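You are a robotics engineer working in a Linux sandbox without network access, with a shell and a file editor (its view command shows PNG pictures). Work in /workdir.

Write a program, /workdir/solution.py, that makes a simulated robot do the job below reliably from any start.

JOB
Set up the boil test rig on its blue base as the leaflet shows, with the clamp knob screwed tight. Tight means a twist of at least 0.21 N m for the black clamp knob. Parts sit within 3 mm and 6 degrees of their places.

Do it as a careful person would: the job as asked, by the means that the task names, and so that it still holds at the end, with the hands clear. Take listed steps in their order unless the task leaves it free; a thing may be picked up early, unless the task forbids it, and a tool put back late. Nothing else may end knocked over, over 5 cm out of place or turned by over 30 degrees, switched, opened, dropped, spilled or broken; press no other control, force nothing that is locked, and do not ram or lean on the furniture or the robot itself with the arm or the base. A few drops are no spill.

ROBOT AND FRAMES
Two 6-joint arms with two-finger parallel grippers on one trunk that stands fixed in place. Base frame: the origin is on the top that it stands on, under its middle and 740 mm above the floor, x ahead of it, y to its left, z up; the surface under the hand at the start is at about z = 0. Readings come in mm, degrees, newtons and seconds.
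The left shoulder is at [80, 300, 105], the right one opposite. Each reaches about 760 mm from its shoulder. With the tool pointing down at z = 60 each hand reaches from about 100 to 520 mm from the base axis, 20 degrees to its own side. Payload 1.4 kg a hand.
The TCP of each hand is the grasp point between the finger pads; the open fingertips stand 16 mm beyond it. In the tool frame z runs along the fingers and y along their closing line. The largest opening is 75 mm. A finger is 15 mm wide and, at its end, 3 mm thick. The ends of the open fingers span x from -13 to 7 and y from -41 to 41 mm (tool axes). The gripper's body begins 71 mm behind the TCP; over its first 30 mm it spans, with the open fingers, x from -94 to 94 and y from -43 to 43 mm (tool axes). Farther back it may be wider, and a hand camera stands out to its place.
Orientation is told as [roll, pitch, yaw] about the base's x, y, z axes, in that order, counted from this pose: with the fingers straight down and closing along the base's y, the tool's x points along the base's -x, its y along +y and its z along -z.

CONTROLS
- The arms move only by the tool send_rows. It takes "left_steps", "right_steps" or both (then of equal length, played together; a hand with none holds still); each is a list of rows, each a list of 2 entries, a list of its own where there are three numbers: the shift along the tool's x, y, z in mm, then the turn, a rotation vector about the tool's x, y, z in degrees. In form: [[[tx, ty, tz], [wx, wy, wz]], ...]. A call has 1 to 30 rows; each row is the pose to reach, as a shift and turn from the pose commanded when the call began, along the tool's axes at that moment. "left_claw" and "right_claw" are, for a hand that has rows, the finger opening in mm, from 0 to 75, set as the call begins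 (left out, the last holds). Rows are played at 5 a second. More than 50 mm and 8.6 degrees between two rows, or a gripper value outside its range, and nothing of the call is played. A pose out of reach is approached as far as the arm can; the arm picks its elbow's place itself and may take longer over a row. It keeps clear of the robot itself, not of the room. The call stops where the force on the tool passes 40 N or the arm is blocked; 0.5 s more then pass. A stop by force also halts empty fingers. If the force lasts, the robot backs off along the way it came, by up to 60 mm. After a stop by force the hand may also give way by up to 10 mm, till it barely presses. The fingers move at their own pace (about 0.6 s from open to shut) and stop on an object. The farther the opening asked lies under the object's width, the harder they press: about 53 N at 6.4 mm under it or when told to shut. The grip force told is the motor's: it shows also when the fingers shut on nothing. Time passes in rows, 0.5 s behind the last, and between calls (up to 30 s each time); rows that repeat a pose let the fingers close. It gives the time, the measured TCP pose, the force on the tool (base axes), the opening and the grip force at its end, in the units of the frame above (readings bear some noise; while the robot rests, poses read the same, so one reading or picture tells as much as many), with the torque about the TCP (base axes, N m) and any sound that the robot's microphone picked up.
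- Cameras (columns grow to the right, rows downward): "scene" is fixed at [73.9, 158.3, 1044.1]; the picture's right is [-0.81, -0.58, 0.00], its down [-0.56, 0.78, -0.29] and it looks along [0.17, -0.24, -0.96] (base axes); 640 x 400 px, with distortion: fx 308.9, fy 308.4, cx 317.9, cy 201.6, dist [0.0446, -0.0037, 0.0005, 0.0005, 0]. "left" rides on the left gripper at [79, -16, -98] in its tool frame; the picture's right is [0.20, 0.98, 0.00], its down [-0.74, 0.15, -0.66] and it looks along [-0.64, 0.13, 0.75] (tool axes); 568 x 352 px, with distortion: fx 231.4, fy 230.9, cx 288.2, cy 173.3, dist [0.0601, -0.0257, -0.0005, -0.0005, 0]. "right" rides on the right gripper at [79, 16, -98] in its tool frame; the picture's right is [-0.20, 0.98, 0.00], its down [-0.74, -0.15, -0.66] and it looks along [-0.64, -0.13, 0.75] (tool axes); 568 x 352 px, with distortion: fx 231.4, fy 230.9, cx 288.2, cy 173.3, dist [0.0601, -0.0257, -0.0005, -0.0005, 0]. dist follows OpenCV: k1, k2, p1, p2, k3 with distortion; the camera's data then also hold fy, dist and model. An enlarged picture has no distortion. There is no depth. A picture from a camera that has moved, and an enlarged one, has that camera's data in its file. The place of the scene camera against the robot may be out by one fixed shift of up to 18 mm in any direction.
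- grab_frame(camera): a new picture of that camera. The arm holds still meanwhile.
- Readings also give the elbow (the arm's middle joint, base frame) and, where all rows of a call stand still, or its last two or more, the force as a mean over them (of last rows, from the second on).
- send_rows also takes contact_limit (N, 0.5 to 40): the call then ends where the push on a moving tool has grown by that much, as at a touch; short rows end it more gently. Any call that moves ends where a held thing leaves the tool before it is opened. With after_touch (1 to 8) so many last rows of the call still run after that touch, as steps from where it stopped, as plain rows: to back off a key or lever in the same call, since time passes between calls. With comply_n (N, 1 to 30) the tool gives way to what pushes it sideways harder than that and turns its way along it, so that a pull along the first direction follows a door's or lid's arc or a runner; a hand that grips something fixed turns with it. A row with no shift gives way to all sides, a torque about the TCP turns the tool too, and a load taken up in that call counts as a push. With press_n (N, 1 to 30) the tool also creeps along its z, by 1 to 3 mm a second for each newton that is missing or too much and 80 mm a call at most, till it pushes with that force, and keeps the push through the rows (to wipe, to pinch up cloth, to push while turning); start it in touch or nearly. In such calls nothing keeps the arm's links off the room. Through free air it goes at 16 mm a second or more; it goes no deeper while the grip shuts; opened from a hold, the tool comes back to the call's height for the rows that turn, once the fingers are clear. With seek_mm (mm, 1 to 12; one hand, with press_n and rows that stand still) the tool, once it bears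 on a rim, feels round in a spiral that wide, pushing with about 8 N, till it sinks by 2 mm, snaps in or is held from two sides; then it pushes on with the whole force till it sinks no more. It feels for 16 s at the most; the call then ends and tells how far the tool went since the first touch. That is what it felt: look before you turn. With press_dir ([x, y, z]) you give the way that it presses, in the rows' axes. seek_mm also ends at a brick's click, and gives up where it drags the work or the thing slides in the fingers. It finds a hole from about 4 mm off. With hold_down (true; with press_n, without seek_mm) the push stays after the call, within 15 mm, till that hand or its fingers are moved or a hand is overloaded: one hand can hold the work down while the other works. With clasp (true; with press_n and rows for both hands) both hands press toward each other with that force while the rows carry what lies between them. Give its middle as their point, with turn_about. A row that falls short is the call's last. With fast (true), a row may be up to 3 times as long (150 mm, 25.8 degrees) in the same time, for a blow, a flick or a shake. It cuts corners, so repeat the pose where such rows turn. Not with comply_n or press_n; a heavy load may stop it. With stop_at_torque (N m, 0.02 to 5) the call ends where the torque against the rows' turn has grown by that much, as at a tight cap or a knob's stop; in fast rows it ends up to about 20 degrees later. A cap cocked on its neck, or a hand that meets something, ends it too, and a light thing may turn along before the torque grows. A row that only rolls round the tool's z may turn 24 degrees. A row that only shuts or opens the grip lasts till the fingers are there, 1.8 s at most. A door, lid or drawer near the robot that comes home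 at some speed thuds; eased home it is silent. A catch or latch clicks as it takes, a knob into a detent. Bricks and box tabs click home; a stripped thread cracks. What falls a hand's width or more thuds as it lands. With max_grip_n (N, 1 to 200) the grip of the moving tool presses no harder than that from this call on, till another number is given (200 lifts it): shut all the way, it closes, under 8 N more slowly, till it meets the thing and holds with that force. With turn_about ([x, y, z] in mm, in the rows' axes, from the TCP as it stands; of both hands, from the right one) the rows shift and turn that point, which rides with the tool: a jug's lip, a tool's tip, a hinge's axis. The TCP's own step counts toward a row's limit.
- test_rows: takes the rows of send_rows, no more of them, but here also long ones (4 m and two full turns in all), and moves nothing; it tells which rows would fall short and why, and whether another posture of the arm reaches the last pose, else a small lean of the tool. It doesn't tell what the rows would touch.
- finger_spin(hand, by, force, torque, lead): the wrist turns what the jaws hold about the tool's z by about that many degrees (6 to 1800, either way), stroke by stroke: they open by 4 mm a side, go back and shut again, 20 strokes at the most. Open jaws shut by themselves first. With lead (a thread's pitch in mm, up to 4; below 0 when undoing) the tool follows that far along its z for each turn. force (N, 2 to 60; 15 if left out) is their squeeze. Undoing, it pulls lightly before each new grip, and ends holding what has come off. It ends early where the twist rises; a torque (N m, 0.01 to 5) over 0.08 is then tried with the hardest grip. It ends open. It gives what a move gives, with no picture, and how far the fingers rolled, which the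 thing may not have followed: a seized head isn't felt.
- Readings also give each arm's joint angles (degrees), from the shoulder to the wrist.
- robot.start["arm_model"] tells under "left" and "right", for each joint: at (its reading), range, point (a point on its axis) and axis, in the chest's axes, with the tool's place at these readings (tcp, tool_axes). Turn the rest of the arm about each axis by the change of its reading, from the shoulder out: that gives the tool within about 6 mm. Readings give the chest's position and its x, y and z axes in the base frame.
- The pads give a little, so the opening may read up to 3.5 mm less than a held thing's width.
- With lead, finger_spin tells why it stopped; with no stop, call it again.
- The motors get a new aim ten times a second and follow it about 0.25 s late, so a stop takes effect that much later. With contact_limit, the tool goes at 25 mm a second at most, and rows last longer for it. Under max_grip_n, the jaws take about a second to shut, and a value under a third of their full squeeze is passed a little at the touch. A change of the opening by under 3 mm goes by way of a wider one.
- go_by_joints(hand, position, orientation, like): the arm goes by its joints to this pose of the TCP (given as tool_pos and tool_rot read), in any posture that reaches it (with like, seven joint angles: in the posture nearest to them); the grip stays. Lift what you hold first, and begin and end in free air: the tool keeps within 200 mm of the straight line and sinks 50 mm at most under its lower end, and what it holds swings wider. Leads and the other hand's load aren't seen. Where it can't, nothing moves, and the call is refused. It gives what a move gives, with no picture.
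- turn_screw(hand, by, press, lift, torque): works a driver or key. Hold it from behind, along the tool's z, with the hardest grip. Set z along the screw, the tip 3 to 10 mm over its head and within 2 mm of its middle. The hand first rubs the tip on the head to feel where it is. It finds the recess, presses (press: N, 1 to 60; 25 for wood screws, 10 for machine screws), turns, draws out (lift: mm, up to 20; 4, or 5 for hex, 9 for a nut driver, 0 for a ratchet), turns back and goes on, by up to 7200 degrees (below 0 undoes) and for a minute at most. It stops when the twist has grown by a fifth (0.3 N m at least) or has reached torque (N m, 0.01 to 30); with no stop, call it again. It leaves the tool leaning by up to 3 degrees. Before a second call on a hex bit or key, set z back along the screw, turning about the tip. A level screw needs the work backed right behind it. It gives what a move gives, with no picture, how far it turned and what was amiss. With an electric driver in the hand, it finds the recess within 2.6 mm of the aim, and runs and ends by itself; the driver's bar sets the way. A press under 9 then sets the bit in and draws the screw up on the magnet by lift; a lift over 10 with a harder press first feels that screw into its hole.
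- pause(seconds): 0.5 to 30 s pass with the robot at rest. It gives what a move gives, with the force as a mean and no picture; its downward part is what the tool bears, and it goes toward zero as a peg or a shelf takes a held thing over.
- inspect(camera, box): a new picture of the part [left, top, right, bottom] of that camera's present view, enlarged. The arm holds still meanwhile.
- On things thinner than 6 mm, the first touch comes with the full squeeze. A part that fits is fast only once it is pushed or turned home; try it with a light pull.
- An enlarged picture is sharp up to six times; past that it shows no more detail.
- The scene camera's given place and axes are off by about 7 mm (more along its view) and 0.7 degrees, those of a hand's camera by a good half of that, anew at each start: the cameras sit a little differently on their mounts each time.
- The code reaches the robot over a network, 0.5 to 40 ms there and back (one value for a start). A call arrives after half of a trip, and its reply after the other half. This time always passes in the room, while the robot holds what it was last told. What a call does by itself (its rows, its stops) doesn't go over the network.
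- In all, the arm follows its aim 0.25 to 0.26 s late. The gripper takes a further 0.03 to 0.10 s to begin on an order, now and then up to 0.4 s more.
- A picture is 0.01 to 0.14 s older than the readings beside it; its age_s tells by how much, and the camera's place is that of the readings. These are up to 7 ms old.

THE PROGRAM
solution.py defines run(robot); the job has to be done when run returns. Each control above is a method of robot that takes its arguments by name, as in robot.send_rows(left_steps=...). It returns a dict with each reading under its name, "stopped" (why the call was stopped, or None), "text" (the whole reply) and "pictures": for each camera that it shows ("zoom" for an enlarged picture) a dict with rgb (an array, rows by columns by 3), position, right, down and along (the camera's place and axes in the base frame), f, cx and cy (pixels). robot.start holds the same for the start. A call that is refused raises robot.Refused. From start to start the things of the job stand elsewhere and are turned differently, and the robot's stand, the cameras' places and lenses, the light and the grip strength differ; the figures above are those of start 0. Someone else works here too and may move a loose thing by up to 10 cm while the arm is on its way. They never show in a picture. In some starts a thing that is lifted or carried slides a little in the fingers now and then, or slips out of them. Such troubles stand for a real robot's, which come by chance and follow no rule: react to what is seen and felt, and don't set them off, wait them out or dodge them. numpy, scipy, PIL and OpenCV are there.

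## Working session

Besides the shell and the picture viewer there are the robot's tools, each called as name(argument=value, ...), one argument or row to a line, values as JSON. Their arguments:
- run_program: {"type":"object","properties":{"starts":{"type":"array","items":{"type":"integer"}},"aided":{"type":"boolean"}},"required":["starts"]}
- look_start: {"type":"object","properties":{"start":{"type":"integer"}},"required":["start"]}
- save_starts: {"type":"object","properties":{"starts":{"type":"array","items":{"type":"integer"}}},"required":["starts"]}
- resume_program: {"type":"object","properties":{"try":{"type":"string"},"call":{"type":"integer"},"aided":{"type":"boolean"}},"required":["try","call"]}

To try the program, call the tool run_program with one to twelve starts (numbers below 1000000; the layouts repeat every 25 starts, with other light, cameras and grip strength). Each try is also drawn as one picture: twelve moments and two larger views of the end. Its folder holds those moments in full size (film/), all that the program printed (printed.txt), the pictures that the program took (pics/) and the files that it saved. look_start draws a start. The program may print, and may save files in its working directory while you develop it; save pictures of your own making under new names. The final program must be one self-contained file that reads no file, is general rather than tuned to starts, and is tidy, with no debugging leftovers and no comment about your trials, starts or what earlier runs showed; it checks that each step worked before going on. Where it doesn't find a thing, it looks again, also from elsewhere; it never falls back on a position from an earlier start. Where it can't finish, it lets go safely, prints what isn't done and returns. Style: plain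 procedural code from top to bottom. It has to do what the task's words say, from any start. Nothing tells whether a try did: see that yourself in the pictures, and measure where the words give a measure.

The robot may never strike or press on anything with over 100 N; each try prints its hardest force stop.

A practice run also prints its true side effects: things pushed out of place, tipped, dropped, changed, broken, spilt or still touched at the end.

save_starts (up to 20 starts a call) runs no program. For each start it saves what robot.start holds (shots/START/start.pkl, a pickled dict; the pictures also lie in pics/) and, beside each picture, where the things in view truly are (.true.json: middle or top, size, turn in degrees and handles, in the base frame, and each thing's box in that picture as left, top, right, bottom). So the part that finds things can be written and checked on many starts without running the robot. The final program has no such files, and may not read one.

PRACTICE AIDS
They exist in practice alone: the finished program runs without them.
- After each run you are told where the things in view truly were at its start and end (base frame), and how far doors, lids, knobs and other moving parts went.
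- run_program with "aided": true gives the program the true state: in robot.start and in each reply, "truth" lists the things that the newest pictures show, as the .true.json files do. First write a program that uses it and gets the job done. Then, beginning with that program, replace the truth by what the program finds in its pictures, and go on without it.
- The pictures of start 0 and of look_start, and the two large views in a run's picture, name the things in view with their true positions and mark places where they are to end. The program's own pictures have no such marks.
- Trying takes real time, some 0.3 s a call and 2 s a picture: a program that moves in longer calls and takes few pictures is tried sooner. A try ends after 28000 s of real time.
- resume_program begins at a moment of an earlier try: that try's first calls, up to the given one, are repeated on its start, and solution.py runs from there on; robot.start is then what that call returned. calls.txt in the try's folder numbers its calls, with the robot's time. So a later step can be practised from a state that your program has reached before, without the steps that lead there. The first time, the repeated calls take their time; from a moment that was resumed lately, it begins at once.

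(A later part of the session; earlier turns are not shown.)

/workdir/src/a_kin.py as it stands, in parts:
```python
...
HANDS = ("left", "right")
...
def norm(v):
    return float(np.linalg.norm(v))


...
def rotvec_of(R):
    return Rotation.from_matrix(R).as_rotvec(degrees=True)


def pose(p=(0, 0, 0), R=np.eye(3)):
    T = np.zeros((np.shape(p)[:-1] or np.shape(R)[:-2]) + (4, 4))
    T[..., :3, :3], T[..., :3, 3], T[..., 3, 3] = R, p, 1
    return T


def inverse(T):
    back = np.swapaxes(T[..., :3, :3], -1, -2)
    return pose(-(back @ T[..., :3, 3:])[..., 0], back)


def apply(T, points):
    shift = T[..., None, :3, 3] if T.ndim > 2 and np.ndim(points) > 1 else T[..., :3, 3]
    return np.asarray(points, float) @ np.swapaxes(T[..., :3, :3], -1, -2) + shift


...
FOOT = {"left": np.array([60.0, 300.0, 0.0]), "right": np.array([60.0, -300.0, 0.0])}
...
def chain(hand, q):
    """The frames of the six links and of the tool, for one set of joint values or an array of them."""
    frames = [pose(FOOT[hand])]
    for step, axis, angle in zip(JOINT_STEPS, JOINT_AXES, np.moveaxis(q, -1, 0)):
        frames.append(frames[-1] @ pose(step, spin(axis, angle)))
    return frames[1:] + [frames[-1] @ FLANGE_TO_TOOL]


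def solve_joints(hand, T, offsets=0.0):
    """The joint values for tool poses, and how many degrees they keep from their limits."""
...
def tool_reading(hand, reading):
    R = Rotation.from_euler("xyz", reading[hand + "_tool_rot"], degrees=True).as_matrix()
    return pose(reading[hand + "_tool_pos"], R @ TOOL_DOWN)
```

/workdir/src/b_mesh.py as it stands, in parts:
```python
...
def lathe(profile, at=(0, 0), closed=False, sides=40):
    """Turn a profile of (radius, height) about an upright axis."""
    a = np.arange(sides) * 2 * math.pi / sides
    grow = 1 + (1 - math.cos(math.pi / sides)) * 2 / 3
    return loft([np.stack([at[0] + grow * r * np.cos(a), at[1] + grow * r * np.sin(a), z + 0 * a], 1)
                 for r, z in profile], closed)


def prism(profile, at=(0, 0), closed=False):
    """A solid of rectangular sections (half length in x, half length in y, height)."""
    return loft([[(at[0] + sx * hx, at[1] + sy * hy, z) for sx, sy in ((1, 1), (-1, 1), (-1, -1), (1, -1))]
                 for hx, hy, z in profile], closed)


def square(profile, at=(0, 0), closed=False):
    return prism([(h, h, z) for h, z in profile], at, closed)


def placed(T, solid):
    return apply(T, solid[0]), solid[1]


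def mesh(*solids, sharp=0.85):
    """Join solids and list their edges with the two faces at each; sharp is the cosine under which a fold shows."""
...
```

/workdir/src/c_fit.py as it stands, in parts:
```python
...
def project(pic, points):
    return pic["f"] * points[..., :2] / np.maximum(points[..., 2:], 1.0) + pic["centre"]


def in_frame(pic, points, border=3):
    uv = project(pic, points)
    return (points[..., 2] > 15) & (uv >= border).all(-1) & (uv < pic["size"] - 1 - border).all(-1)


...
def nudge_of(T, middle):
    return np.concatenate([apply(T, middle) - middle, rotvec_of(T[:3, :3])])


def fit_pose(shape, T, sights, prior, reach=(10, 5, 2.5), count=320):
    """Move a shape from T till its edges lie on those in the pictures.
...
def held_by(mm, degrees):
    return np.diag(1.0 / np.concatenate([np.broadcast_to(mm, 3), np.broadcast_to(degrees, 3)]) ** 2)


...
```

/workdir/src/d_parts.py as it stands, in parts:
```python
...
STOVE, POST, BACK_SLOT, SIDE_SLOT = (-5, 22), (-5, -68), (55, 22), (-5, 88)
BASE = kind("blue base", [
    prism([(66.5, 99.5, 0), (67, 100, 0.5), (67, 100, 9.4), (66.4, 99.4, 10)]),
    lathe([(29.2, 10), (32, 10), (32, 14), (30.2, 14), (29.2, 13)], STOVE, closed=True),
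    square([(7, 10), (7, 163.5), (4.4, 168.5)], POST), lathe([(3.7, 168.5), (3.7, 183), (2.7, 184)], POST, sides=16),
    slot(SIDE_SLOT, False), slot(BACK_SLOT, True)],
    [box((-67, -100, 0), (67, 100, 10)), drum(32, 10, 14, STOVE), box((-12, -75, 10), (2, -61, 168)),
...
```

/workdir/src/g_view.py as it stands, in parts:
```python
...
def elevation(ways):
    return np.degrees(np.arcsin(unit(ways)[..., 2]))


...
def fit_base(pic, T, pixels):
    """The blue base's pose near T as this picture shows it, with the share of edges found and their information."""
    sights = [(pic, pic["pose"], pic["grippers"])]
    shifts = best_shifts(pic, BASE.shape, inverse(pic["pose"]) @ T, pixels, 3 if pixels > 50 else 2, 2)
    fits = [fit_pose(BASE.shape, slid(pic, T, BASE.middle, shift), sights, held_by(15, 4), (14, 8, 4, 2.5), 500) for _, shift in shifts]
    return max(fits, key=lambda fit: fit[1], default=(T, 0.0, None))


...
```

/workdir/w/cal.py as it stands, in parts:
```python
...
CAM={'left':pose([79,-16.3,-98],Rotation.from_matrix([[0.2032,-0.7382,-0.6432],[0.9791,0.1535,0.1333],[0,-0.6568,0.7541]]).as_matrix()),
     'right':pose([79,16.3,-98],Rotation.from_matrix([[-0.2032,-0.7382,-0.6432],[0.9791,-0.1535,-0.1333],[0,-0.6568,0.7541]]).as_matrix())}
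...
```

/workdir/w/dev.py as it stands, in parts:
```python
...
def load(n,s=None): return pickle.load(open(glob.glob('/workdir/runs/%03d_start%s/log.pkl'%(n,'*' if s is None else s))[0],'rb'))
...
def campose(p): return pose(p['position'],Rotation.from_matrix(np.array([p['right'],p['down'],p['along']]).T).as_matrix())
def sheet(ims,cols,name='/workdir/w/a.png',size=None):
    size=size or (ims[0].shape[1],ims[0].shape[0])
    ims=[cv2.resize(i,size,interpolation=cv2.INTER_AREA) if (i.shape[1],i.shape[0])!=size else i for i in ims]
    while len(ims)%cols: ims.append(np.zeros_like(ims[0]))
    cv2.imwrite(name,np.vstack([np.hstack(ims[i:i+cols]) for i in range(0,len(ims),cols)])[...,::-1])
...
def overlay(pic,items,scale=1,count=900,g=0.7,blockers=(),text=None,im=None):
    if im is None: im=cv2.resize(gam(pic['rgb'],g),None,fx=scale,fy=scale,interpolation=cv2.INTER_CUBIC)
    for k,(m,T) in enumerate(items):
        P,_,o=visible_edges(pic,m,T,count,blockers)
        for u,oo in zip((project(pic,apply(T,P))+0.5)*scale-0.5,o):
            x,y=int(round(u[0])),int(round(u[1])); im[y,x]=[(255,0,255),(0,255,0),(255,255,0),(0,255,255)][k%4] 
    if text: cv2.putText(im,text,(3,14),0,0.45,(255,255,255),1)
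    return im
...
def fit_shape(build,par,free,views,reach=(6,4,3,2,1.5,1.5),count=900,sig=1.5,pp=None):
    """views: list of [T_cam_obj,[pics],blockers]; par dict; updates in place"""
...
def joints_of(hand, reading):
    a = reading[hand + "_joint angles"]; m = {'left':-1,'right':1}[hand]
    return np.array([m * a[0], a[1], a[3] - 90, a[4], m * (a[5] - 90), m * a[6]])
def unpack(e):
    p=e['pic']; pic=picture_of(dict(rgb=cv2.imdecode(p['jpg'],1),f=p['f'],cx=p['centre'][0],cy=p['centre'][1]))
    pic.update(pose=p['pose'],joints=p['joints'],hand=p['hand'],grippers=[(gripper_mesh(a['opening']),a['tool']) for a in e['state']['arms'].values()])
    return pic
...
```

run_program(
  starts=[16,12,2],
)

```text
start 16: the program ran to its end; ended at 358 s after 430 calls; force stops 0; side effects: none; picture: runs/013_start16/film.png
truly, at the start (base frame, mm): round heat tile middle [294.0, 382.0, 12.0], turned -82.0 degrees; brass test burner middle [402.0, 402.0, 11.0], turned 50.0 degrees; white wick roll middle [573.0, 262.0, 15.0], turned -167.0 degrees; copper simmer ring middle [140.0, 161.0, 6.0], turned 154.0 degrees; black spacer middle [155.0, -346.0, 30.0], turned -84.0 degrees; black spacer middle [304.0, -449.0, 12.0], turned -177.0 degrees; red pot ring middle [481.0, -434.0, 15.0], turned 140.0 degrees; small test pot middle [176.0, 269.0, 30.0], turned -171.0 degrees; cork lid middle [111.0, 2.0, 9.0], turned -7.0 degrees; orange probe bung middle [277.0, -532.0, 9.0], turned -143.0 degrees; green probe arm middle [390.0, -198.0, 19.0], turned 173.0 degrees; dial thermometer middle [178.0, -254.0, 30.0], turned 120.0 degrees; draft screen middle [425.0, 155.0, 54.0], turned -90.0 degrees; draft screen middle [425.0, 280.0, 54.0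], turned -90.0 degrees; blue rig base middle [314.0, -20.0, 102.0], turned -90.0 degrees; boil test rig board middle [344.0, -20.0, 25.0], turned -90.0 degrees
truly, at the end (base frame, mm): round heat tile middle [294.0, 382.0, 12.0], turned -82.0 degrees; brass test burner middle [402.0, 402.0, 11.0], turned 50.0 degrees; white wick roll middle [573.0, 262.0, 15.0], turned -167.0 degrees; copper simmer ring middle [140.0, 161.0, 6.0], turned 154.0 degrees; black spacer middle [304.0, -449.0, 12.0], turned -177.0 degrees; red pot ring middle [481.0, -434.0, 15.0], turned 140.0 degrees; small test pot middle [176.0, 269.0, 30.0], turned -171.0 degrees; cork lid middle [111.0, 2.0, 9.0], turned -7.0 degrees; orange probe bung middle [277.0, -532.0, 9.0], turned -143.0 degrees; green probe arm middle [390.0, -198.0, 19.0], turned 173.0 degrees; draft screen middle [425.0, 155.0, 54.0], turned -90.0 degrees; draft screen middle [425.0, 280.0, 54.0], turned -90.0 degrees; black clamp knob middle [256.0, -319.0, 20.0], turned -117.0 degrees; blue rig base middle [314.0, -20.0, 102.0], turned -90.0 degrees; boil test rig board middle [344.0, -20.0, 25.0], turned -90.0 degrees
no place to look from
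no place to look from
no place to look from
no place to look from
no place to look from
357.6 325

start 12: the program ran to its end; ended at 393 s after 420 calls; force stops 0; side effects: none; picture: runs/013_start12/film.png
truly, at the start (base frame, mm): round heat tile middle [135.0, 67.0, 7.0], turned -178.0 degrees; brass test burner middle [366.0, 24.0, 20.0], turned 124.0 degrees; white wick roll middle [125.0, -80.0, 15.0], turned 71.0 degrees; copper simmer ring middle [196.0, -190.0, 15.0], turned 94.0 degrees; black spacer middle [417.0, -181.0, 39.0], turned 99.0 degrees; black spacer middle [203.0, -16.0, 39.0], turned -6.0 degrees; red pot ring middle [428.0, -490.0, 19.0], turned -177.0 degrees; small test pot middle [242.0, 285.0, 30.0], turned -179.0 degrees; cork lid middle [273.0, 90.0, 18.0], turned -151.0 degrees; orange probe bung middle [553.0, -441.0, 9.0], turned -109.0 degrees; green probe arm middle [387.0, -269.0, 19.0], turned 158.0 degrees; dial thermometer middle [140.0, -429.0, 12.0], turned 126.0 degrees; draft screen middle [425.0, 55.0, 54.0], turned -90.0 degrees; draft screen middle [425.0, 180.0, 54.0], turned -90.0 degrees; black clamp knob middle [412.0, -585.0, 11.0], turned 150.0 degrees; teal pack towel middle [165.0, -862.0, 21.0]
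truly, at the end (base frame, mm): round heat tile middle [135.0, 67.0, 7.0], turned -178.0 degrees; brass test burner middle [366.0, 24.0, 20.0], turned 124.0 degrees; copper simmer ring middle [196.0, -190.0, 15.0], turned 94.0 degrees; black spacer middle [417.0, -181.0, 39.0], turned 99.0 degrees; black spacer middle [203.0, -16.0, 39.0], turned -6.0 degrees; red pot ring middle [428.0, -490.0, 19.0], turned -177.0 degrees; small test pot middle [242.0, 285.0, 30.0], turned -179.0 degrees; cork lid middle [273.0, 90.0, 18.0], turned -151.0 degrees; orange probe bung middle [553.0, -441.0, 9.0], turned -109.0 degrees; green probe arm middle [387.0, -269.0, 19.0], turned 158.0 degrees; dial thermometer middle [140.0, -429.0, 12.0], turned 126.0 degrees; draft screen middle [425.0, 55.0, 54.0], turned -90.0 degrees; draft screen middle [425.0, 180.0, 54.0], turned -90.0 degrees; black clamp knob middle [412.0, -585.0, 11.0], turned 150.0 degrees; blue rig base middle [314.0, -120.0, 102.0], turned -90.0 degrees; boil test rig board middle [344.0, -120.0, 25.0], turned -90.0 degrees
no place to look from
no place to look from
no place to look from
no place to look from
no place to look from
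no place to look from
no place to look from
no place to look from
no place to look from
no place to look from
no place to look from
no place to look from
no place to look from
no place to look from
no place to look from
no place to look from
no place to look from
no place to look from
no place to look from
392.8 234

start 2: the program ran to its end; ended at 329 s after 329 calls; force stops 1, the hardest at 101 N; side effects: none; picture: runs/013_start2/film.png
truly, at the start (base frame, mm): round heat tile middle [359.0, 419.0, 16.0], turned 87.0 degrees; brass test burner middle [374.0, 350.0, 20.0], turned -108.0 degrees; white wick roll middle [520.0, 316.0, 11.0], turned 90.0 degrees; copper simmer ring middle [399.0, -78.0, 15.0], turned -82.0 degrees; black spacer middle [268.0, -282.0, 39.0], turned -163.0 degrees; red pot ring middle [39.0, -140.0, 10.0], turned 6.0 degrees; small test pot middle [130.0, 162.0, 25.0], turned -16.0 degrees; cork lid middle [361.0, 511.0, 9.0], turned -54.0 degrees; orange probe bung middle [199.0, 8.0, 18.0], turned 139.0 degrees; green probe arm middle [470.0, -257.0, 19.0], turned -89.0 degrees; dial thermometer middle [180.0, -67.0, 21.0], turned -147.0 degrees; draft screen middle [425.0, 255.0, 54.0], turned -90.0 degrees; draft screen middle [425.0, 380.0, 54.0], turned -90.0 degrees; black clamp knob middle [216.0, -361.0, 11.0], turned 31.0 degrees; boil test rig board middle [344.0, 80.0, 25.0], turned -90.0 degrees; blue rig base middle [314.0, 80.0, 102.0], turned -90.0 degrees
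truly, at the end (base frame, mm): round heat tile middle [359.0, 419.0, 16.0], turned 87.0 degrees; brass test burner middle [374.0, 350.0, 20.0], turned -108.0 degrees; white wick roll middle [520.0, 316.0, 11.0], turned 90.0 degrees; copper simmer ring middle [399.0, -78.0, 15.0], turned -82.0 degrees; black spacer middle [268.0, -282.0, 39.0], turned -163.0 degrees; small test pot middle [130.0, 162.0, 25.0], turned -16.0 degrees; cork lid middle [361.0, 511.0, 9.0], turned -54.0 degrees; orange probe bung middle [199.0, 8.0, 18.0], turned 139.0 degrees; green probe arm middle [470.0, -257.0, 19.0], turned -89.0 degrees; dial thermometer middle [180.0, -67.0, 21.0], turned -147.0 degrees; draft screen middle [425.0, 255.0, 54.0], turned -90.0 degrees; draft screen middle [425.0, 380.0, 54.0], turned -90.0 degrees; black clamp knob middle [216.0, -361.0, 11.0], turned 31.0 degrees; teal pack towel middle [165.0, -662.0, 21.0]
no place to look from
no place to look from
no place to look from
no place to look from
no place to look from
no place to look from
no place to look from
no place to look from
no place to look from
no place to look from
no place to look from
no place to look from
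no place to look from
no place to look from
no place to look from
no place to look from
no place to look from
no place to look from
no place to look from
no place to look from
no place to look from
no place to look from
no place to look from
no place to look from
no place to look from
no place to look from
no place to look from
no place to look from
no place to look from
no place to look from
no place to look from
no place to look from
no place to look from
no place to look from
no place to look from
no place to look from
no place to look from
no place to look from
no place to look from
no place to look from
no place to look from
no place to look from
no place to look from
no place to look from
no place to look from
no place to look from
no place to look from
no place to look from
no place to look from
no place to look from
no place to look from
no place to look from
no place to look from
no place to look from
no place to look from
no place to look from
no place to look from
no place to look from
no place to look from
329.1 15
```

```bash
cd /workdir/runs/013_start2 && grep -n -i -m5 "stop\|force" calls.txt | cut -c1-400; sed -n 1,40p calls.txt | cut -c1-170; ls film; grep -c . calls.txt; grep -i "stop" ../013_start12/calls.txt | head -5 | cut -c1-300
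```

```text
1 1.7 s send_rows
2 3.6 s send_rows
3 5.3 s send_rows
4 7.2 s send_rows
5 11.0 s send_rows
6 11.1 s inspect
7 13.3 s send_rows
8 13.3 s inspect
9 18.2 s send_rows
10 18.2 s inspect
11 22.3 s send_rows
12 22.3 s inspect
13 25.4 s send_rows
14 25.5 s inspect
15 28.7 s send_rows
16 31.9 s send_rows
17 31.9 s inspect
18 37.2 s send_rows
19 37.2 s inspect
20 39.5 s send_rows
21 39.5 s inspect
22 46.2 s send_rows
23 46.2 s inspect
24 50.2 s send_rows
25 55.0 s send_rows
26 56.0 s pause
27 56.1 s inspect
28 56.1 s inspect
29 56.1 s inspect
30 56.2 s inspect
31 56.2 s inspect
32 58.2 s send_rows
33 58.9 s send_rows
34 59.7 s send_rows
35 60.4 s send_rows
36 67.0 s send_rows
37 68.1 s send_rows
38 68.8 s send_rows
39 69.7 s send_rows
40 71.0 s send_rows
00_0s.png
01_18s.png
02_46s.png
03_67s.png
04_93s.png
05_109s.png
06_136s.png
07_160s.png
08_199s.png
09_233s.png
10_288s.png
11_329s.png
329
```

View /workdir/runs/013_start2/film.png

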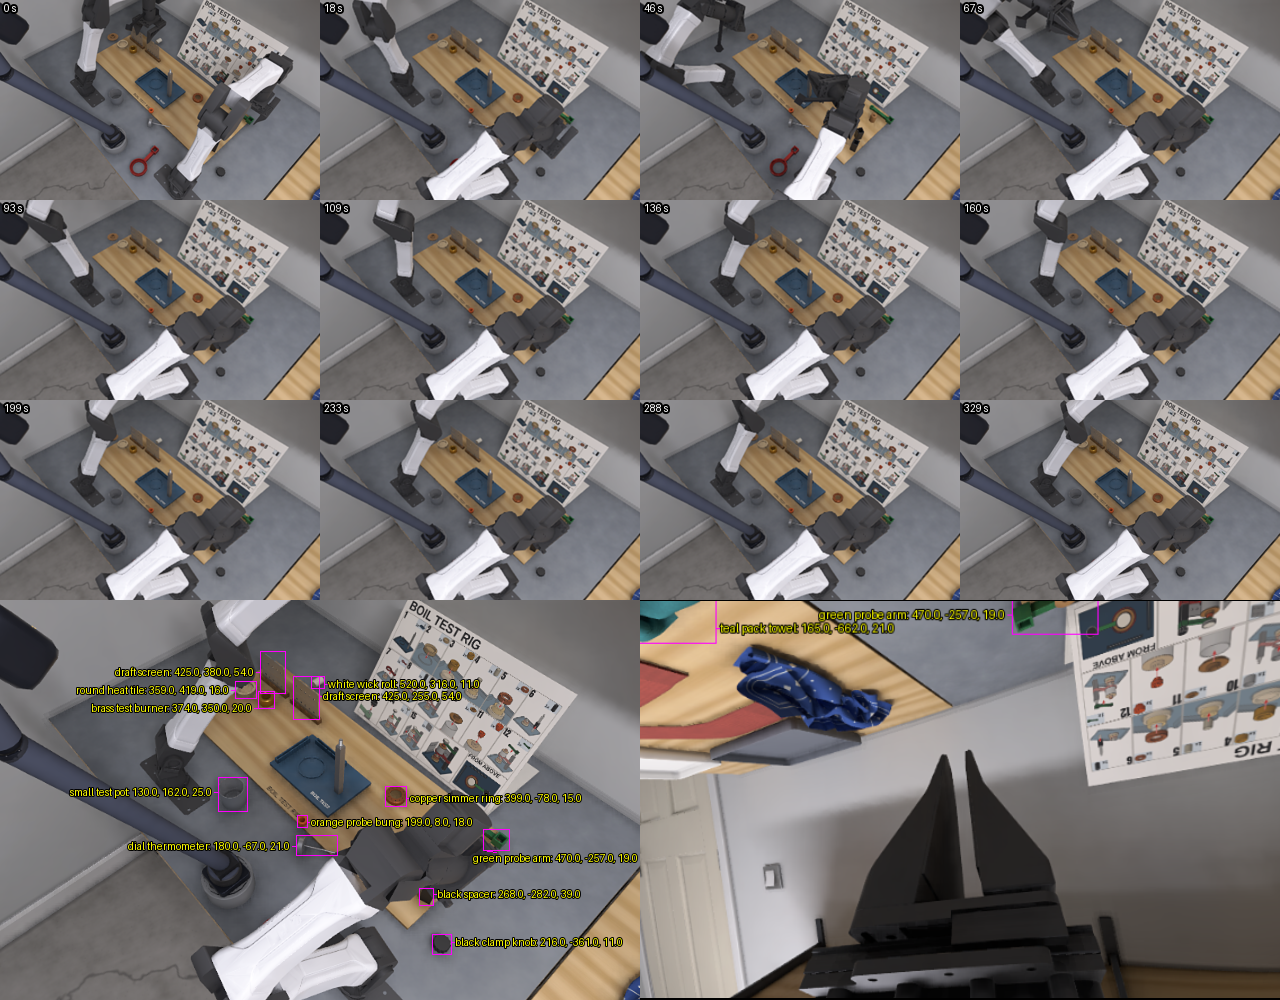

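```bash
cd /workdir/w && cat > t3.py <<'E'
exec(open('dev.py').read())
L=load(13,2)
for e in L:
    if e['tag']=='view': print('view',e['before'],e['reading']['left_joint angles'],e['reading']['left_tool_pos'])
    else: print(e['by'],e['pic']['hand'],e['pic']['joints'],e['state']['things'][0][1] is not None and e['state']['things'][0][1][:3,3])
print(L[-1]['state']['arms']['left']['error'])
E
python t3.py; cat room.py | head -40; ls ../runs/013_start2; cat ../runs/013_start2/*.json 2>/dev/null | head -c 1500
```

```text
find_base left [-29.68 -18.4  -10.48  67.16  30.47 -98.18] False
calibrate left [-28.32  -3.05 -10.46  66.69  24.56 -75.04] [319.06  64.54   9.  ]
calibrate left [ 37.26  -7.32 -11.25  74.19  28.99 103.65] [313.99  82.47   9.  ]
calibrate left [ 14.1  -25.45  35.55  76.69  59.63  17.49] [310.45  81.68   9.  ]
calibrate left [-64.24 -63.14  35.89  51.95 -12.61 -89.38] [315.29  81.27   9.  ]
calibrate right [ 29.36   8.41 -29.06  76.65 -41.08  48.44] [313.65  82.78   9.  ]
calibrate right [ 78.69  -9.7    7.89  63.86  52.38 -47.62] [313.43  82.26   9.  ]
calibrate right [ 54.24 -38.87  40.86  21.16  12.14 -90.39] [317.29  85.18   9.  ]
calibrate right [ 14.24 -44.17  43.18  17.97 -55.33  96.39] [317.71  85.96   9.  ]
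view [ 12.95 -48.4   22.59  69.29   0.2   -0.98] [30.9, -46.9, 0.0, 82.6, 70.9, 87.7, -109.3] [212.6, 248.9, 464.6]
run2 left [151.16 -26.8   -4.6  194.83  -4.27 -70.03] [317.55  85.44   9.  ]
run2 left [151.16 -26.8   -4.6  194.83  -4.27 -70.03] [317.55  85.44   9.  ]
run2 left [151.16 -26.8   -4.6  194.83  -4.27 -70.03] [317.55  85.44   9.  ]
run2 left [151.16 -26.8   -4.6  194.83  -4.27 -70.03] [317.55  85.44   9.  ]
run2 left [151.16 -26.8   -4.6  194.83  -4.27 -70.03] [317.55  85.44   9.  ]
[ 0.88  0.1   0.09  1.12 -2.   -2.16  0.21  0.81  0.04 -0.4   0.36  1.05  0.38 -1.62 -0.51 -0.22 -0.33]
from dev import *
import json
def top(s,z,n=2.0):
    d=pickle.load(open(f'/workdir/shots/{s}/start.pkl','rb')); p=d['pictures']['scene']; C=campose(p)
    tr=json.load(open(f'/workdir/shots/{s}/pics/000_scene.true.json'))['things']; c=[t for t in tr if t['name']=='draft screen'][0]['centre']
    o=np.array([c[0]-111,c[1]-175,0])
    K=np.array([[p['f'],0,p['cx']],[0,p['fy'],p['cy']],[0,0,1]]); im=cv2.undistort(p['rgb'],K,p['dist'])
    xs,ys=np.meshgrid(np.arange(600,-450,-n),np.arange(900,-900,-n),indexing='ij')
    pic=dict(f=p['f'],centre=np.array([p['cx'],p['cy']]))
    im=cv2.remap(gam(im,.7),project(pic,apply(inverse(C),np.stack([xs,ys,0*xs+z],-1)+o)).astype(np.float32),None,cv2.INTER_LINEAR)
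    for x in range(-400,600,100):
        for y in range(-800,900,100): cv2.circle(im,(int((900-y)/n),int((600-x)/n)),2,(255,0,0) if x and y else (0,255,0),-1)
    return im
if __name__=='__main__': sheet([top(s,0) for s in (6,24,20,23)],2)
calls.txt
film
film.png
log.pkl
pics
printed.txt
solution.py
```

```bash
cd /workdir/runs/013_start2/film && python -c "
import cv2,numpy as np
cv2.imwrite('/workdir/w/a.png',np.hstack([cv2.imread(f) for f in ('03_67s.png','04_93s.png')]))"
```

```text
(no output)
```

View /workdir/w/a.png

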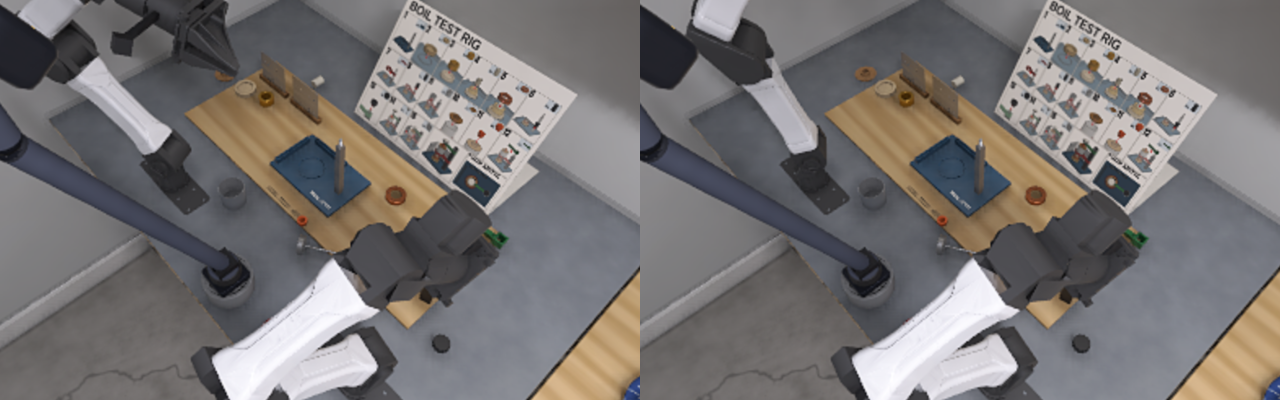

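```bash
cd /workdir/w && cat > cal4.py <<'E'
exec(open('dev.py').read())
import json
exec(open('../exp/common.py').read().split('S={')[0])
exec('MASS='+open('cal.py').read().split('MASS=')[1].split('for h in HANDS')[0])
def views(run,s):
    L=load(run,s); F=iter(sorted(f for f in glob.glob(f'../runs/{run:03d}_start{s}/pics/*.json') if '/000_' not in f and 'true' not in f)); V=[]
    for e in L:
        if e['tag']=='view': V.append(dict(e,pics=[]))
        elif e['tag']=='pic':
            f=next(F)
            if V:
                V[-1]['pics'].append(e); V[-1]['C']=campose(json.load(open(f)))
    for v in V:
        h=v['hand']; v['qr']=joints_of(h,v['reading']); v['T']=v['C']@inverse(CAM[h]); v['q']=solve_joints(h,v['T'])[0]
    return [v for v in V if abs(v['q']-v['qr']).max()<8]
if __name__=='__main__':
  for s in (16,12):
    V=views(13,s)
    for h in HANDS:
        W=[v for v in V if v['hand']==h]; d=np.array([v['qr']-v['q'] for v in W]); out=np.array([np.hypot(*(chain(h,v['q'])[4][:2,3]-FOOT[h][:2])) for v in W])
        print(s,h,len(W),'joint read-given',d[out>80].mean(0),d[out>80].std(0))
        d=np.array([np.r_[tool_reading(h,v['reading'])[:3,3]-v['T'][:3,3],rotvec_of(tool_reading(h,v['reading'])[:3,:3]@v['T'][:3,:3].T)] for v in W]); print('  tool-given',d.mean(0),d.std(0))
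        d=np.array([nudge_of(inverse(v['T'])@chain(h,v['qr'])[-1],0*X) for v in W]); print('  fk-given (tool axes)',d.mean(0),d.std(0))
E
python cal4.py
```

```text
16 left 30 joint read-given [-0.12 -0.08  0.01  0.12 -0.06 -0.14] [0.19 0.14 0.17 0.21 0.17 0.2 ]
  tool-given [-0.76 -0.04  0.09 -0.03  0.06  0.  ] [0.27 0.23 0.23 0.02 0.03 0.03]
  fk-given (tool axes) [ 0.44 -0.01 -0.31  0.02 -0.02 -0.03] [0.58 0.36 0.3  0.05 0.04 0.04]
16 right 24 joint read-given [ 0.1  -0.13  0.42 -0.34  0.07  0.15] [0.1  0.1  0.13 0.09 0.08 0.08]
  tool-given [-0.08  0.48 -1.32 -0.    0.06 -0.03] [0.22 0.27 0.22 0.03 0.03 0.03]
  fk-given (tool axes) [ 0.06 -0.42  0.88 -0.   -0.02  0.06] [0.58 0.83 0.3  0.04 0.03 0.07]
12 left 9 joint read-given [ 0.24 -0.07  0.05  0.16  0.19  0.2 ] [0.19 0.18 0.19 0.21 0.15 0.21]
  tool-given [-0.32  0.89  0.14 -0.06  0.06 -0.01] [0.35 0.21 0.12 0.02 0.04 0.04]
  fk-given (tool axes) [ 0.65  0.2  -0.7   0.03 -0.02 -0.06] [0.42 0.35 0.19 0.05 0.04 0.04]
12 right 30 joint read-given [-0.08 -0.03  0.46 -0.43 -0.03 -0.02] [0.14 0.21 0.2  0.14 0.12 0.18]
  tool-given [ 0.38 -0.42 -1.85 -0.03  0.05 -0.03] [0.23 0.23 0.19 0.04 0.03 0.04]
  fk-given (tool axes) [ 0.06 -0.25  1.08 -0.   -0.02  0.02] [1.03 1.31 0.52 0.06 0.05 0.05]
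```

```bash
cd /workdir/w && cat > t3.py <<'E'
exec(open('cal4.py').read().split('if __name')[0])
for s in (16,12):
    V=views(13,s)
    for h in HANDS:
        W=[v for v in V if v['hand']==h]
        for name,get in (('fk',lambda v:chain(h,v['qr'])[-1]),('tool',lambda v:tool_reading(h,v['reading']))):
            A=np.vstack([np.hstack([np.eye(3),v['T'][:3,:3]]) for v in W]); b=np.concatenate([get(v)[:3,3]-v['T'][:3,3] for v in W])
            x=np.linalg.lstsq(A,b,rcond=None)[0]; print(s,h,name,'base',x[:3],'tool',x[3:],'rms',(A@x-b).reshape(-1,3).std(0))
E
python t3.py
```

```text
16 left fk base [-0.54 -0.33 -0.08] tool [ 0.42  0.03 -0.28] rms [0.19 0.19 0.29]
16 left tool base [-0.67 -0.15  0.02] tool [ 0.37  0.03 -0.08] rms [0.14 0.14 0.15]
16 right fk base [ 0.15  0.49 -1.44] tool [ 0.32 -0.   -0.17] rms [0.19 0.22 0.19]
16 right tool base [ 0.08  0.47 -1.41] tool [ 0.34 -0.03 -0.08] rms [0.17 0.17 0.16]
12 left fk base [-0.23  0.81  0.12] tool [ 0.43  0.08 -0.05] rms [0.21 0.15 0.17]
12 left tool base [-0.28  0.87  0.26] tool [0.36 0.09 0.13] rms [0.17 0.1  0.1 ]
12 right fk base [ 0.47 -0.38 -2.03] tool [ 0.35  0.02 -0.09] rms [0.17 0.21 0.19]
12 right tool base [ 0.51 -0.36 -1.93] tool [ 0.32 -0.01 -0.11] rms [0.15 0.15 0.11]
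```

```bash
cd /workdir/w && cat > t3.py <<'E'
exec(open('cal4.py').read().split('if __name')[0])
BM=mesh(placed(pose([30,0,0]),prism([(150,380,-9),(150,380,0)])))
V=views(13,16); ims=[]
for v in (V[3],V[40]):
    pics=[unpack(e) for e in v['pics']]; B=v['pics'][0]['state']['things'][0][1]
    T,sh,told=fit_base(pics[1],B,pics[1]['f']*.06); T,sh,told=fit_pose(BASE.shape,T,[(p,p['pose'],p['grippers']) for p in pics],held_by(15,4),(4,2.5,2),900)
    print(sh,np.sqrt(np.diag(np.linalg.inv(told))),[int(p['f']) for p in pics])
    for p in pics[:4]: ims.append(overlay(p,[(BASE.shape,inverse(p['pose'])@T),(BM,inverse(p['pose'])@T)],count=2500))
sheet(ims,2)
E
python t3.py
```

```text
0.7568747512089201 [0.1  0.2  0.4  0.1  0.08 0.08] [233, 595, 1267, 1278, 1273]
0.7280557118199483 [0.1  0.37 0.21 0.08 0.06 0.1 ] [233, 443, 1293, 1268, 1120]
```

View /workdir/w/a.png

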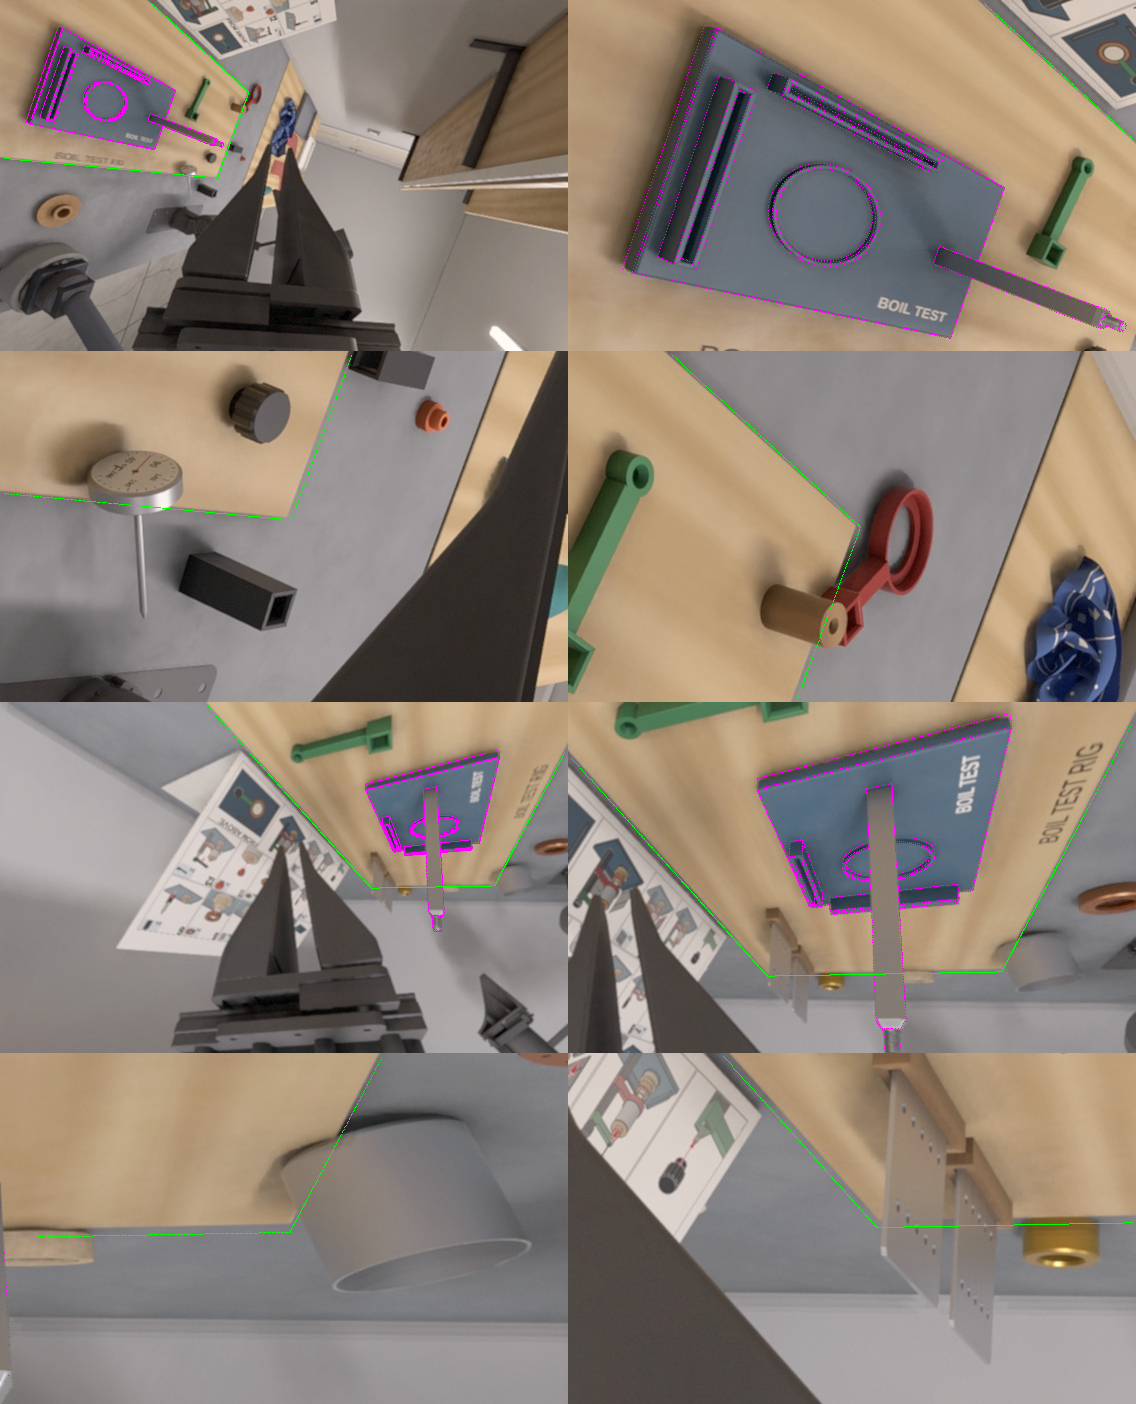

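```bash
cd /workdir/w && cat > fb3.py <<'E'
exec(open('cal4.py').read().split('if __name')[0])
P=dict(bx=30,by=0,hx=150,hy=380,px=67,py=100,pz=10,sx=-5,sy=22,ro=32,rz=14,qx=-5,qy=-68,qh=7,qz=163.5,qt=4.4,qz2=168.5,sr=3.7,sz=184,ax=-5,ay=88,cx=55,cy=22,sl=50.25,sw=4.87,slz=24)
def build(p):
    p=Record(**p)
    def sl(at,across):
        pr=[(47.2,1.8,p.pz),(p.sl,p.sw,p.pz),(p.sl,p.sw,p.slz),(49,2.7,p.slz),(47.2,1.8,p.slz-2)]
        return prism([(b,a,z) if across else (a,b,z) for a,b,z in pr],at,closed=True)
    return mesh(prism([(p.px,p.py,0),(p.px,p.py,p.pz)]),lathe([(29.2,p.pz),(p.ro,p.pz),(p.ro,p.rz),(30.2,p.rz),(29.2,p.rz-1)],(p.sx,p.sy),closed=True),
      square([(p.qh,p.pz),(p.qh,p.qz),(p.qt,p.qz2)],(p.qx,p.qy)),lathe([(p.sr,p.qz2),(p.sr,p.sz-1),(p.sr-1,p.sz)],(p.qx,p.qy),sides=16),
      sl((p.ax,p.ay),False),sl((p.cx,p.cy),True),prism([(p.hx,p.hy,-9),(p.hx,p.hy,0)],(p.bx,p.by)))
if __name__=='__main__':
  M=build(P); out={}
  for s in (16,12):
    V=views(13,s)
    for v in V:
        pics=[unpack(e) for e in v['pics']]; B=v['pics'][0]['state']['things'][0][1]
        T,sh,told=fit_base(pics[1],B,pics[1]['f']*.06)
        T,sh,told=fit_pose(M,T,[(p,p['pose'],p['grippers']) for p in pics[:2]],held_by(15,4),(6,4,2.5),1500)
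        T,sh,told=fit_pose(M,T,[(p,p['pose'],p['grippers']) for p in pics],held_by(15,4),(6,4,2.5),1500)
        v['seen']=inverse(pics[0]['pose'])@T; v['told']=told; v['share']=sh
    print(np.array([v['share'] for v in V])); out[s]=V
  pickle.dump(out,open('c4.pkl','wb'))
E
time python fb3.py; cat > t3.py <<'E'
exec(open('fb3.py').read().split('if __name')[0])
A=pickle.load(open('c4.pkl','rb'))
for s,V in A.items():
    W=[]
    for v in V[::2]:
        pics=[unpack(e) for e in v['pics']]; W.append([v['seen'],pics,[(m,inverse(pics[0]['pose'])@T) for m,T in pics[0]['grippers']]])
    p=dict(P); fit_shape(build,p,[k for k in P if k not in('hx','hy','bx','by')],W,(3,2,1.5),2500)
E
time python t3.py
```

```text
[0.77 0.72 0.72 0.77 0.77 0.66 0.73 0.77 0.66 0.73 0.71 0.72 0.66 0.68 0.79 0.75 0.69 0.73 0.74 0.74 0.74 0.69 0.79 0.7  0.72 0.7  0.77 0.73 0.75 0.78 0.67 0.6  0.71 0.59 0.64 0.7  0.72 0.66 0.59
 0.67 0.68 0.69 0.69 0.66 0.66 0.72 0.71 0.65 0.68 0.69 0.6  0.68 0.7  0.72]
[0.81 0.64 0.78 0.72 0.78 0.71 0.73 0.73 0.76 0.67 0.68 0.71 0.67 0.61 0.73 0.74 0.67 0.62 0.72 0.74 0.67 0.71 0.69 0.69 0.74 0.73 0.72 0.77 0.65 0.7  0.66 0.66 0.7  0.68 0.69 0.69 0.61 0.62 0.73]
real	0m12.914s
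user	0m25.365s
sys	0m0.104s
Traceback (most recent call last):
  File "/workdir/w/t3.py", line 1, in <module>
    exec(open('fb3.py').read().split('if __name')[0])
    ~~~~^^^^^^^^^^^^^^^^^^^^^^^^^^^^^^^^^^^^^^^^^^^^^
  File "<string>", line 1
    exec(open('cal4.py').read().split('
                                      ^
SyntaxError: unterminated string literal (detected at line 1)

real	0m0.025s
user	0m0.024s
sys	0m0.000s
```

```bash
cd /workdir/w && cat >> dev.py <<'E'
def use(f): exec(open(f).read().split('\nif __name__')[0],globals())
E
sed -i "1s/.*/exec(open('dev.py').read()); use('cal4.py')/" fb3.py; sed -i "1s/.*/exec(open('dev.py').read()); use('fb3.py')/" t3.py; time python t3.py
```

```text
px=66.73(0.02) py=99.85(0.03) pz=12.81(0.04) sx=-5.15(0.02) sy=21.80(0.03) ro=30.37(0.02) rz=15.50(0.05) qx=-5.03(0.03) qy=-68.15(0.04) qh=6.95(0.01) qz=166.12(0.12) qt=4.49(0.04) qz2=171.13(0.06) sr=3.76(0.02) sz=186.12(0.06) ax=-4.88(0.05) ay=88.18(0.03) cx=55.26(0.02) cy=22.12(0.06) sl=50.10(0.04) sw=4.83(0.02) slz=27.23(0.04)
px=66.81(0.02) py=99.80(0.04) pz=12.66(0.05) sx=-5.38(0.03) sy=22.03(0.04) ro=30.49(0.02) rz=15.81(0.05) qx=-4.96(0.03) qy=-68.06(0.05) qh=7.00(0.01) qz=165.66(0.14) qt=4.43(0.04) qz2=171.01(0.06) sr=3.75(0.02) sz=186.11(0.07) ax=-4.75(0.05) ay=88.56(0.04) cx=55.46(0.03) cy=22.36(0.07) sl=50.24(0.04) sw=4.83(0.02) slz=27.04(0.05)
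real	0m6.018s
user	0m10.105s
sys	0m0.706s
```

```bash
cd /workdir/w && python - <<'E'
s=open('fb3.py').read()
s=s.replace("pz=10,","pz=12,pc=.6,bc=.6,ri=28.8,").replace("ro=32,rz=14","ro=31.5,rz=16").replace("qz=163.5","qz=166").replace("qz2=168.5","qz2=171").replace("sz=184","sz=186").replace("slz=24","slz=27")
s=s.replace("prism([(p.px,p.py,0),(p.px,p.py,p.pz)])","prism([(p.px,p.py,0),(p.px,p.py,p.pz-p.pc),(p.px-p.pc,p.py-p.pc,p.pz)])")
s=s.replace("[(29.2,p.pz),(p.ro,p.pz),(p.ro,p.rz),(30.2,p.rz),(29.2,p.rz-1)]","[(p.ri,p.pz),(p.ro,p.pz),(p.ro,p.rz),(p.ri+1,p.rz),(p.ri,p.rz-1)]")
s=s.replace("prism([(p.hx,p.hy,-9),(p.hx,p.hy,0)]","prism([(p.hx,p.hy,-9),(p.hx,p.hy,-p.bc),(p.hx-p.bc,p.hy-p.bc,0)]")
open('fb3.py','w').write(s)
E
python fb3.py >/dev/null; python t3.py; cat > t4.py <<'E'
exec(open('dev.py').read()); use('fb3.py')
A=pickle.load(open('c4.pkl','rb')); V=A[16]; M=build(P)
V=sorted(V,key=lambda v:norm(inverse(v['seen'])[:3,3]-[0,20,0]))[:2]; ims=[]
for v in V:
    p=unpack(v['pics'][1]); print(p['f'],inverse(v['seen'])[:3,3])
    for pt in ([*STOVE,14],[-67,100,10]):
        u=project(p,apply(v['seen'],pt)); x,y=np.clip(u-[90,55],0,[388,242]).astype(int)
        im=overlay(p,[(M,v['seen'])],3,5000); ims.append(im[3*y:3*y+330,3*x:3*x+540])
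sheet(ims,2)
E
python t4.py
```

```text
px=66.61(0.02) py=99.72(0.03) pz=13.17(0.04) pc=-0.04(0.02) bc=0.07(0.02) ri=29.24(0.02) sx=-5.16(0.03) sy=21.91(0.03) ro=30.31(0.03) rz=16.32(0.05) qx=-5.03(0.03) qy=-67.84(0.04) qh=6.94(0.01) qz=166.33(0.13) qt=4.40(0.04) qz2=171.46(0.06) sr=3.73(0.02) sz=186.34(0.07) ax=-4.82(0.06) ay=88.11(0.03) cx=55.17(0.03) cy=22.18(0.06) sl=49.98(0.05) sw=4.80(0.02) slz=27.66(0.04)
px=66.73(0.03) py=99.74(0.04) pz=12.91(0.05) pc=-0.13(0.02) bc=0.09(0.03) ri=29.51(0.02) sx=-5.21(0.03) sy=22.02(0.04) ro=30.64(0.03) rz=16.40(0.06) qx=-4.89(0.04) qy=-68.00(0.05) qh=6.99(0.01) qz=165.94(0.14) qt=4.49(0.05) qz2=171.21(0.07) sr=3.73(0.03) sz=186.46(0.08) ax=-4.76(0.06) ay=88.44(0.04) cx=55.43(0.03) cy=22.40(0.07) sl=50.17(0.05) sw=4.79(0.02) slz=27.43(0.05)
236.0 [-144.32   70.24  199.66]
275.2 [  4.7  248.18 162.98]
```

View /workdir/w/a.png

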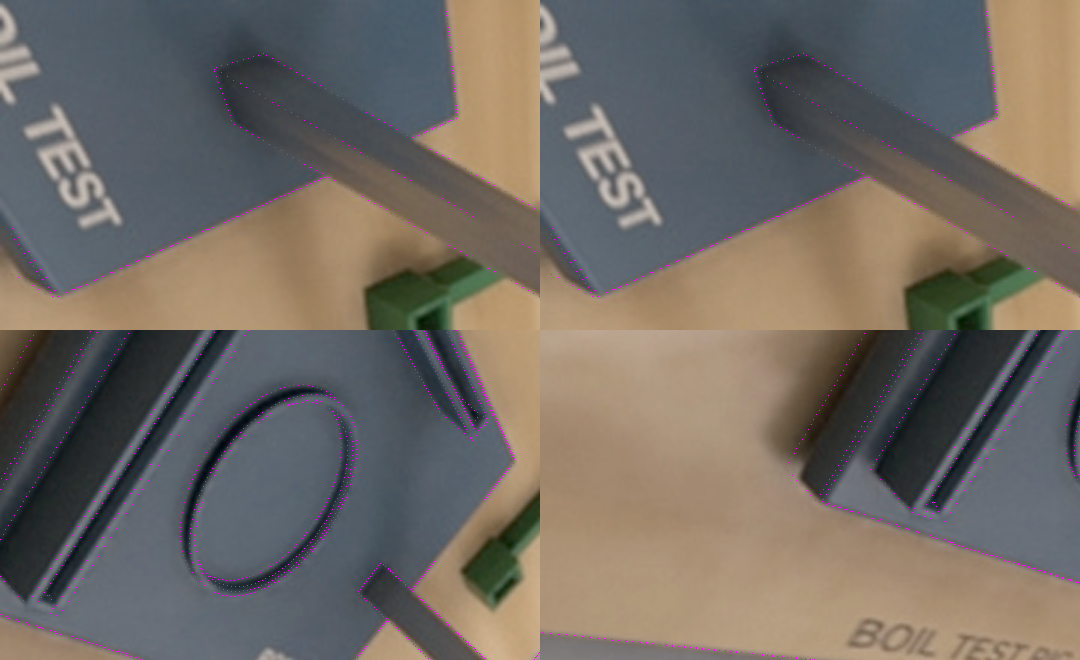

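```bash
cd /workdir/w && sed -i 's/pz=12,pc=.6,bc=.6,/pz=12,p0=2,pc=.3,bc=.3,/; s/prism(\[(p.px,p.py,0),/prism([(p.px,p.py,p.p0),/' fb3.py && python fb3.py >/dev/null; sed -i "s/not in('hx','hy','bx','by')/not in('hx','hy','bx','by','pc','bc')/" t3.py; python t3.py; python - <<'E'
exec(open('dev.py').read()); use('fb3.py')
A=pickle.load(open('c4.pkl','rb'))
for s,V in A.items():
    W=[]
    for v in V[1::2]:
        pics=[unpack(e) for e in v['pics']]; W.append([v['seen'],pics[1:],[(m,inverse(pics[0]['pose'])@T) for m,T in pics[0]['grippers']]])
    p=dict(P); fit_shape(build,p,[k for k in P if k not in('hy','by','bx','pc','bc')],W,(3,2,1.5),2500)
E
```

```text
px=66.76(0.02) py=99.77(0.02) pz=13.51(0.04) p0=5.53(0.07) ri=28.98(0.02) sx=-5.18(0.03) sy=21.81(0.03) ro=30.27(0.03) rz=16.31(0.05) qx=-5.00(0.03) qy=-67.87(0.04) qh=6.93(0.01) qz=166.42(0.14) qt=4.40(0.04) qz2=171.52(0.06) sr=3.72(0.02) sz=186.50(0.06) ax=-4.85(0.06) ay=87.94(0.03) cx=55.08(0.03) cy=22.08(0.06) sl=49.94(0.05) sw=4.81(0.02) slz=27.87(0.05)
px=66.89(0.02) py=99.83(0.03) pz=13.53(0.06) p0=5.63(0.08) ri=29.34(0.02) sx=-5.27(0.03) sy=21.88(0.04) ro=30.41(0.03) rz=16.88(0.06) qx=-4.93(0.03) qy=-67.94(0.05) qh=6.98(0.01) qz=166.28(0.15) qt=4.46(0.05) qz2=171.44(0.07) sr=3.70(0.03) sz=186.56(0.08) ax=-4.85(0.06) ay=88.17(0.04) cx=55.21(0.03) cy=22.24(0.07) sl=50.06(0.05) sw=4.81(0.02) slz=28.00(0.06)
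hx=149.79(0.03) px=66.66(0.02) py=99.67(0.03) pz=13.55(0.05) p0=5.47(0.08) ri=29.07(0.02) sx=-4.99(0.03) sy=21.68(0.03) ro=30.31(0.03) rz=15.72(0.06) qx=-4.93(0.03) qy=-67.96(0.04) qh=6.93(0.01) qz=166.39(0.14) qt=4.32(0.04) qz2=171.30(0.06) sr=3.69(0.02) sz=186.24(0.07) ax=-4.83(0.06) ay=87.87(0.03) cx=55.12(0.03) cy=22.06(0.07) sl=49.96(0.05) sw=4.84(0.02) slz=27.90(0.06)
hx=149.93(0.04) px=66.82(0.03) py=99.99(0.04) pz=13.60(0.07) p0=5.53(0.10) ri=29.45(0.03) sx=-5.20(0.04) sy=21.82(0.05) ro=30.20(0.05) rz=16.85(0.08) qx=-4.98(0.04) qy=-68.13(0.05) qh=6.94(0.01) qz=166.49(0.19) qt=4.53(0.05) qz2=171.38(0.09) sr=3.69(0.03) sz=186.60(0.10) ax=-4.78(0.07) ay=88.00(0.05) cx=55.15(0.03) cy=22.18(0.08) sl=50.12(0.06) sw=4.84(0.02) slz=28.03(0.07)
```

```bash
cd /workdir/w && sed -i 's/pz=12,p0=2,/pz=13.5,p0=5.5,/; s/ro=31.5,rz=16/ro=31,rz=17/; s/qz=166,/qz=166.4,/; s/qz2=171,/qz2=171.4,/; s/slz=27/slz=28/' fb3.py && python fb3.py >/dev/null; cat > t4.py <<'E'
exec(open('dev.py').read()); use('fb3.py')
A=pickle.load(open('c4.pkl','rb')); M=build(P); C=[]
for v in A[16]+A[12]:
    for e in v['pics'][1:]:
        p=e['pic']
        for pt in [(x,y,6) for x in(-67,67) for y in(-100,100)]:
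            c=apply(v['seen'],pt); eye=inverse(v['seen'])[:3,3]
            if in_frame(p,c,20) and (np.sign(eye[:2]-pt[:2])==np.sign(pt[:2])).any(): C.append((p['f']/c[2]*np.cos(np.radians(elevation(eye-pt)))**2,v,e,pt))
C.sort(key=lambda c:-c[0]); ims=[]
for sc,v,e,pt in C[:6]:
    p=unpack(e); print(sc,elevation(inverse(v['seen'])[:3,3]-pt))
    u=project(p,apply(v['seen'],pt)); x,y=np.clip(u-[90,55],0,[388,242]).astype(int)
    im=overlay(p,[(M,v['seen'])],3,1500,.55); ims.append(im[3*y:3*y+330,3*x:3*x+540])
sheet(ims,2)
E
python t4.py
```

```text
1.4904325683029749 36.38653275858572
1.4207171722002336 37.452220418329546
1.3836905271546822 29.909377049043442
1.357095716400879 31.953535206014532
1.317343229529783 38.37914712883356
1.2715992560321525 45.07807472254326
```

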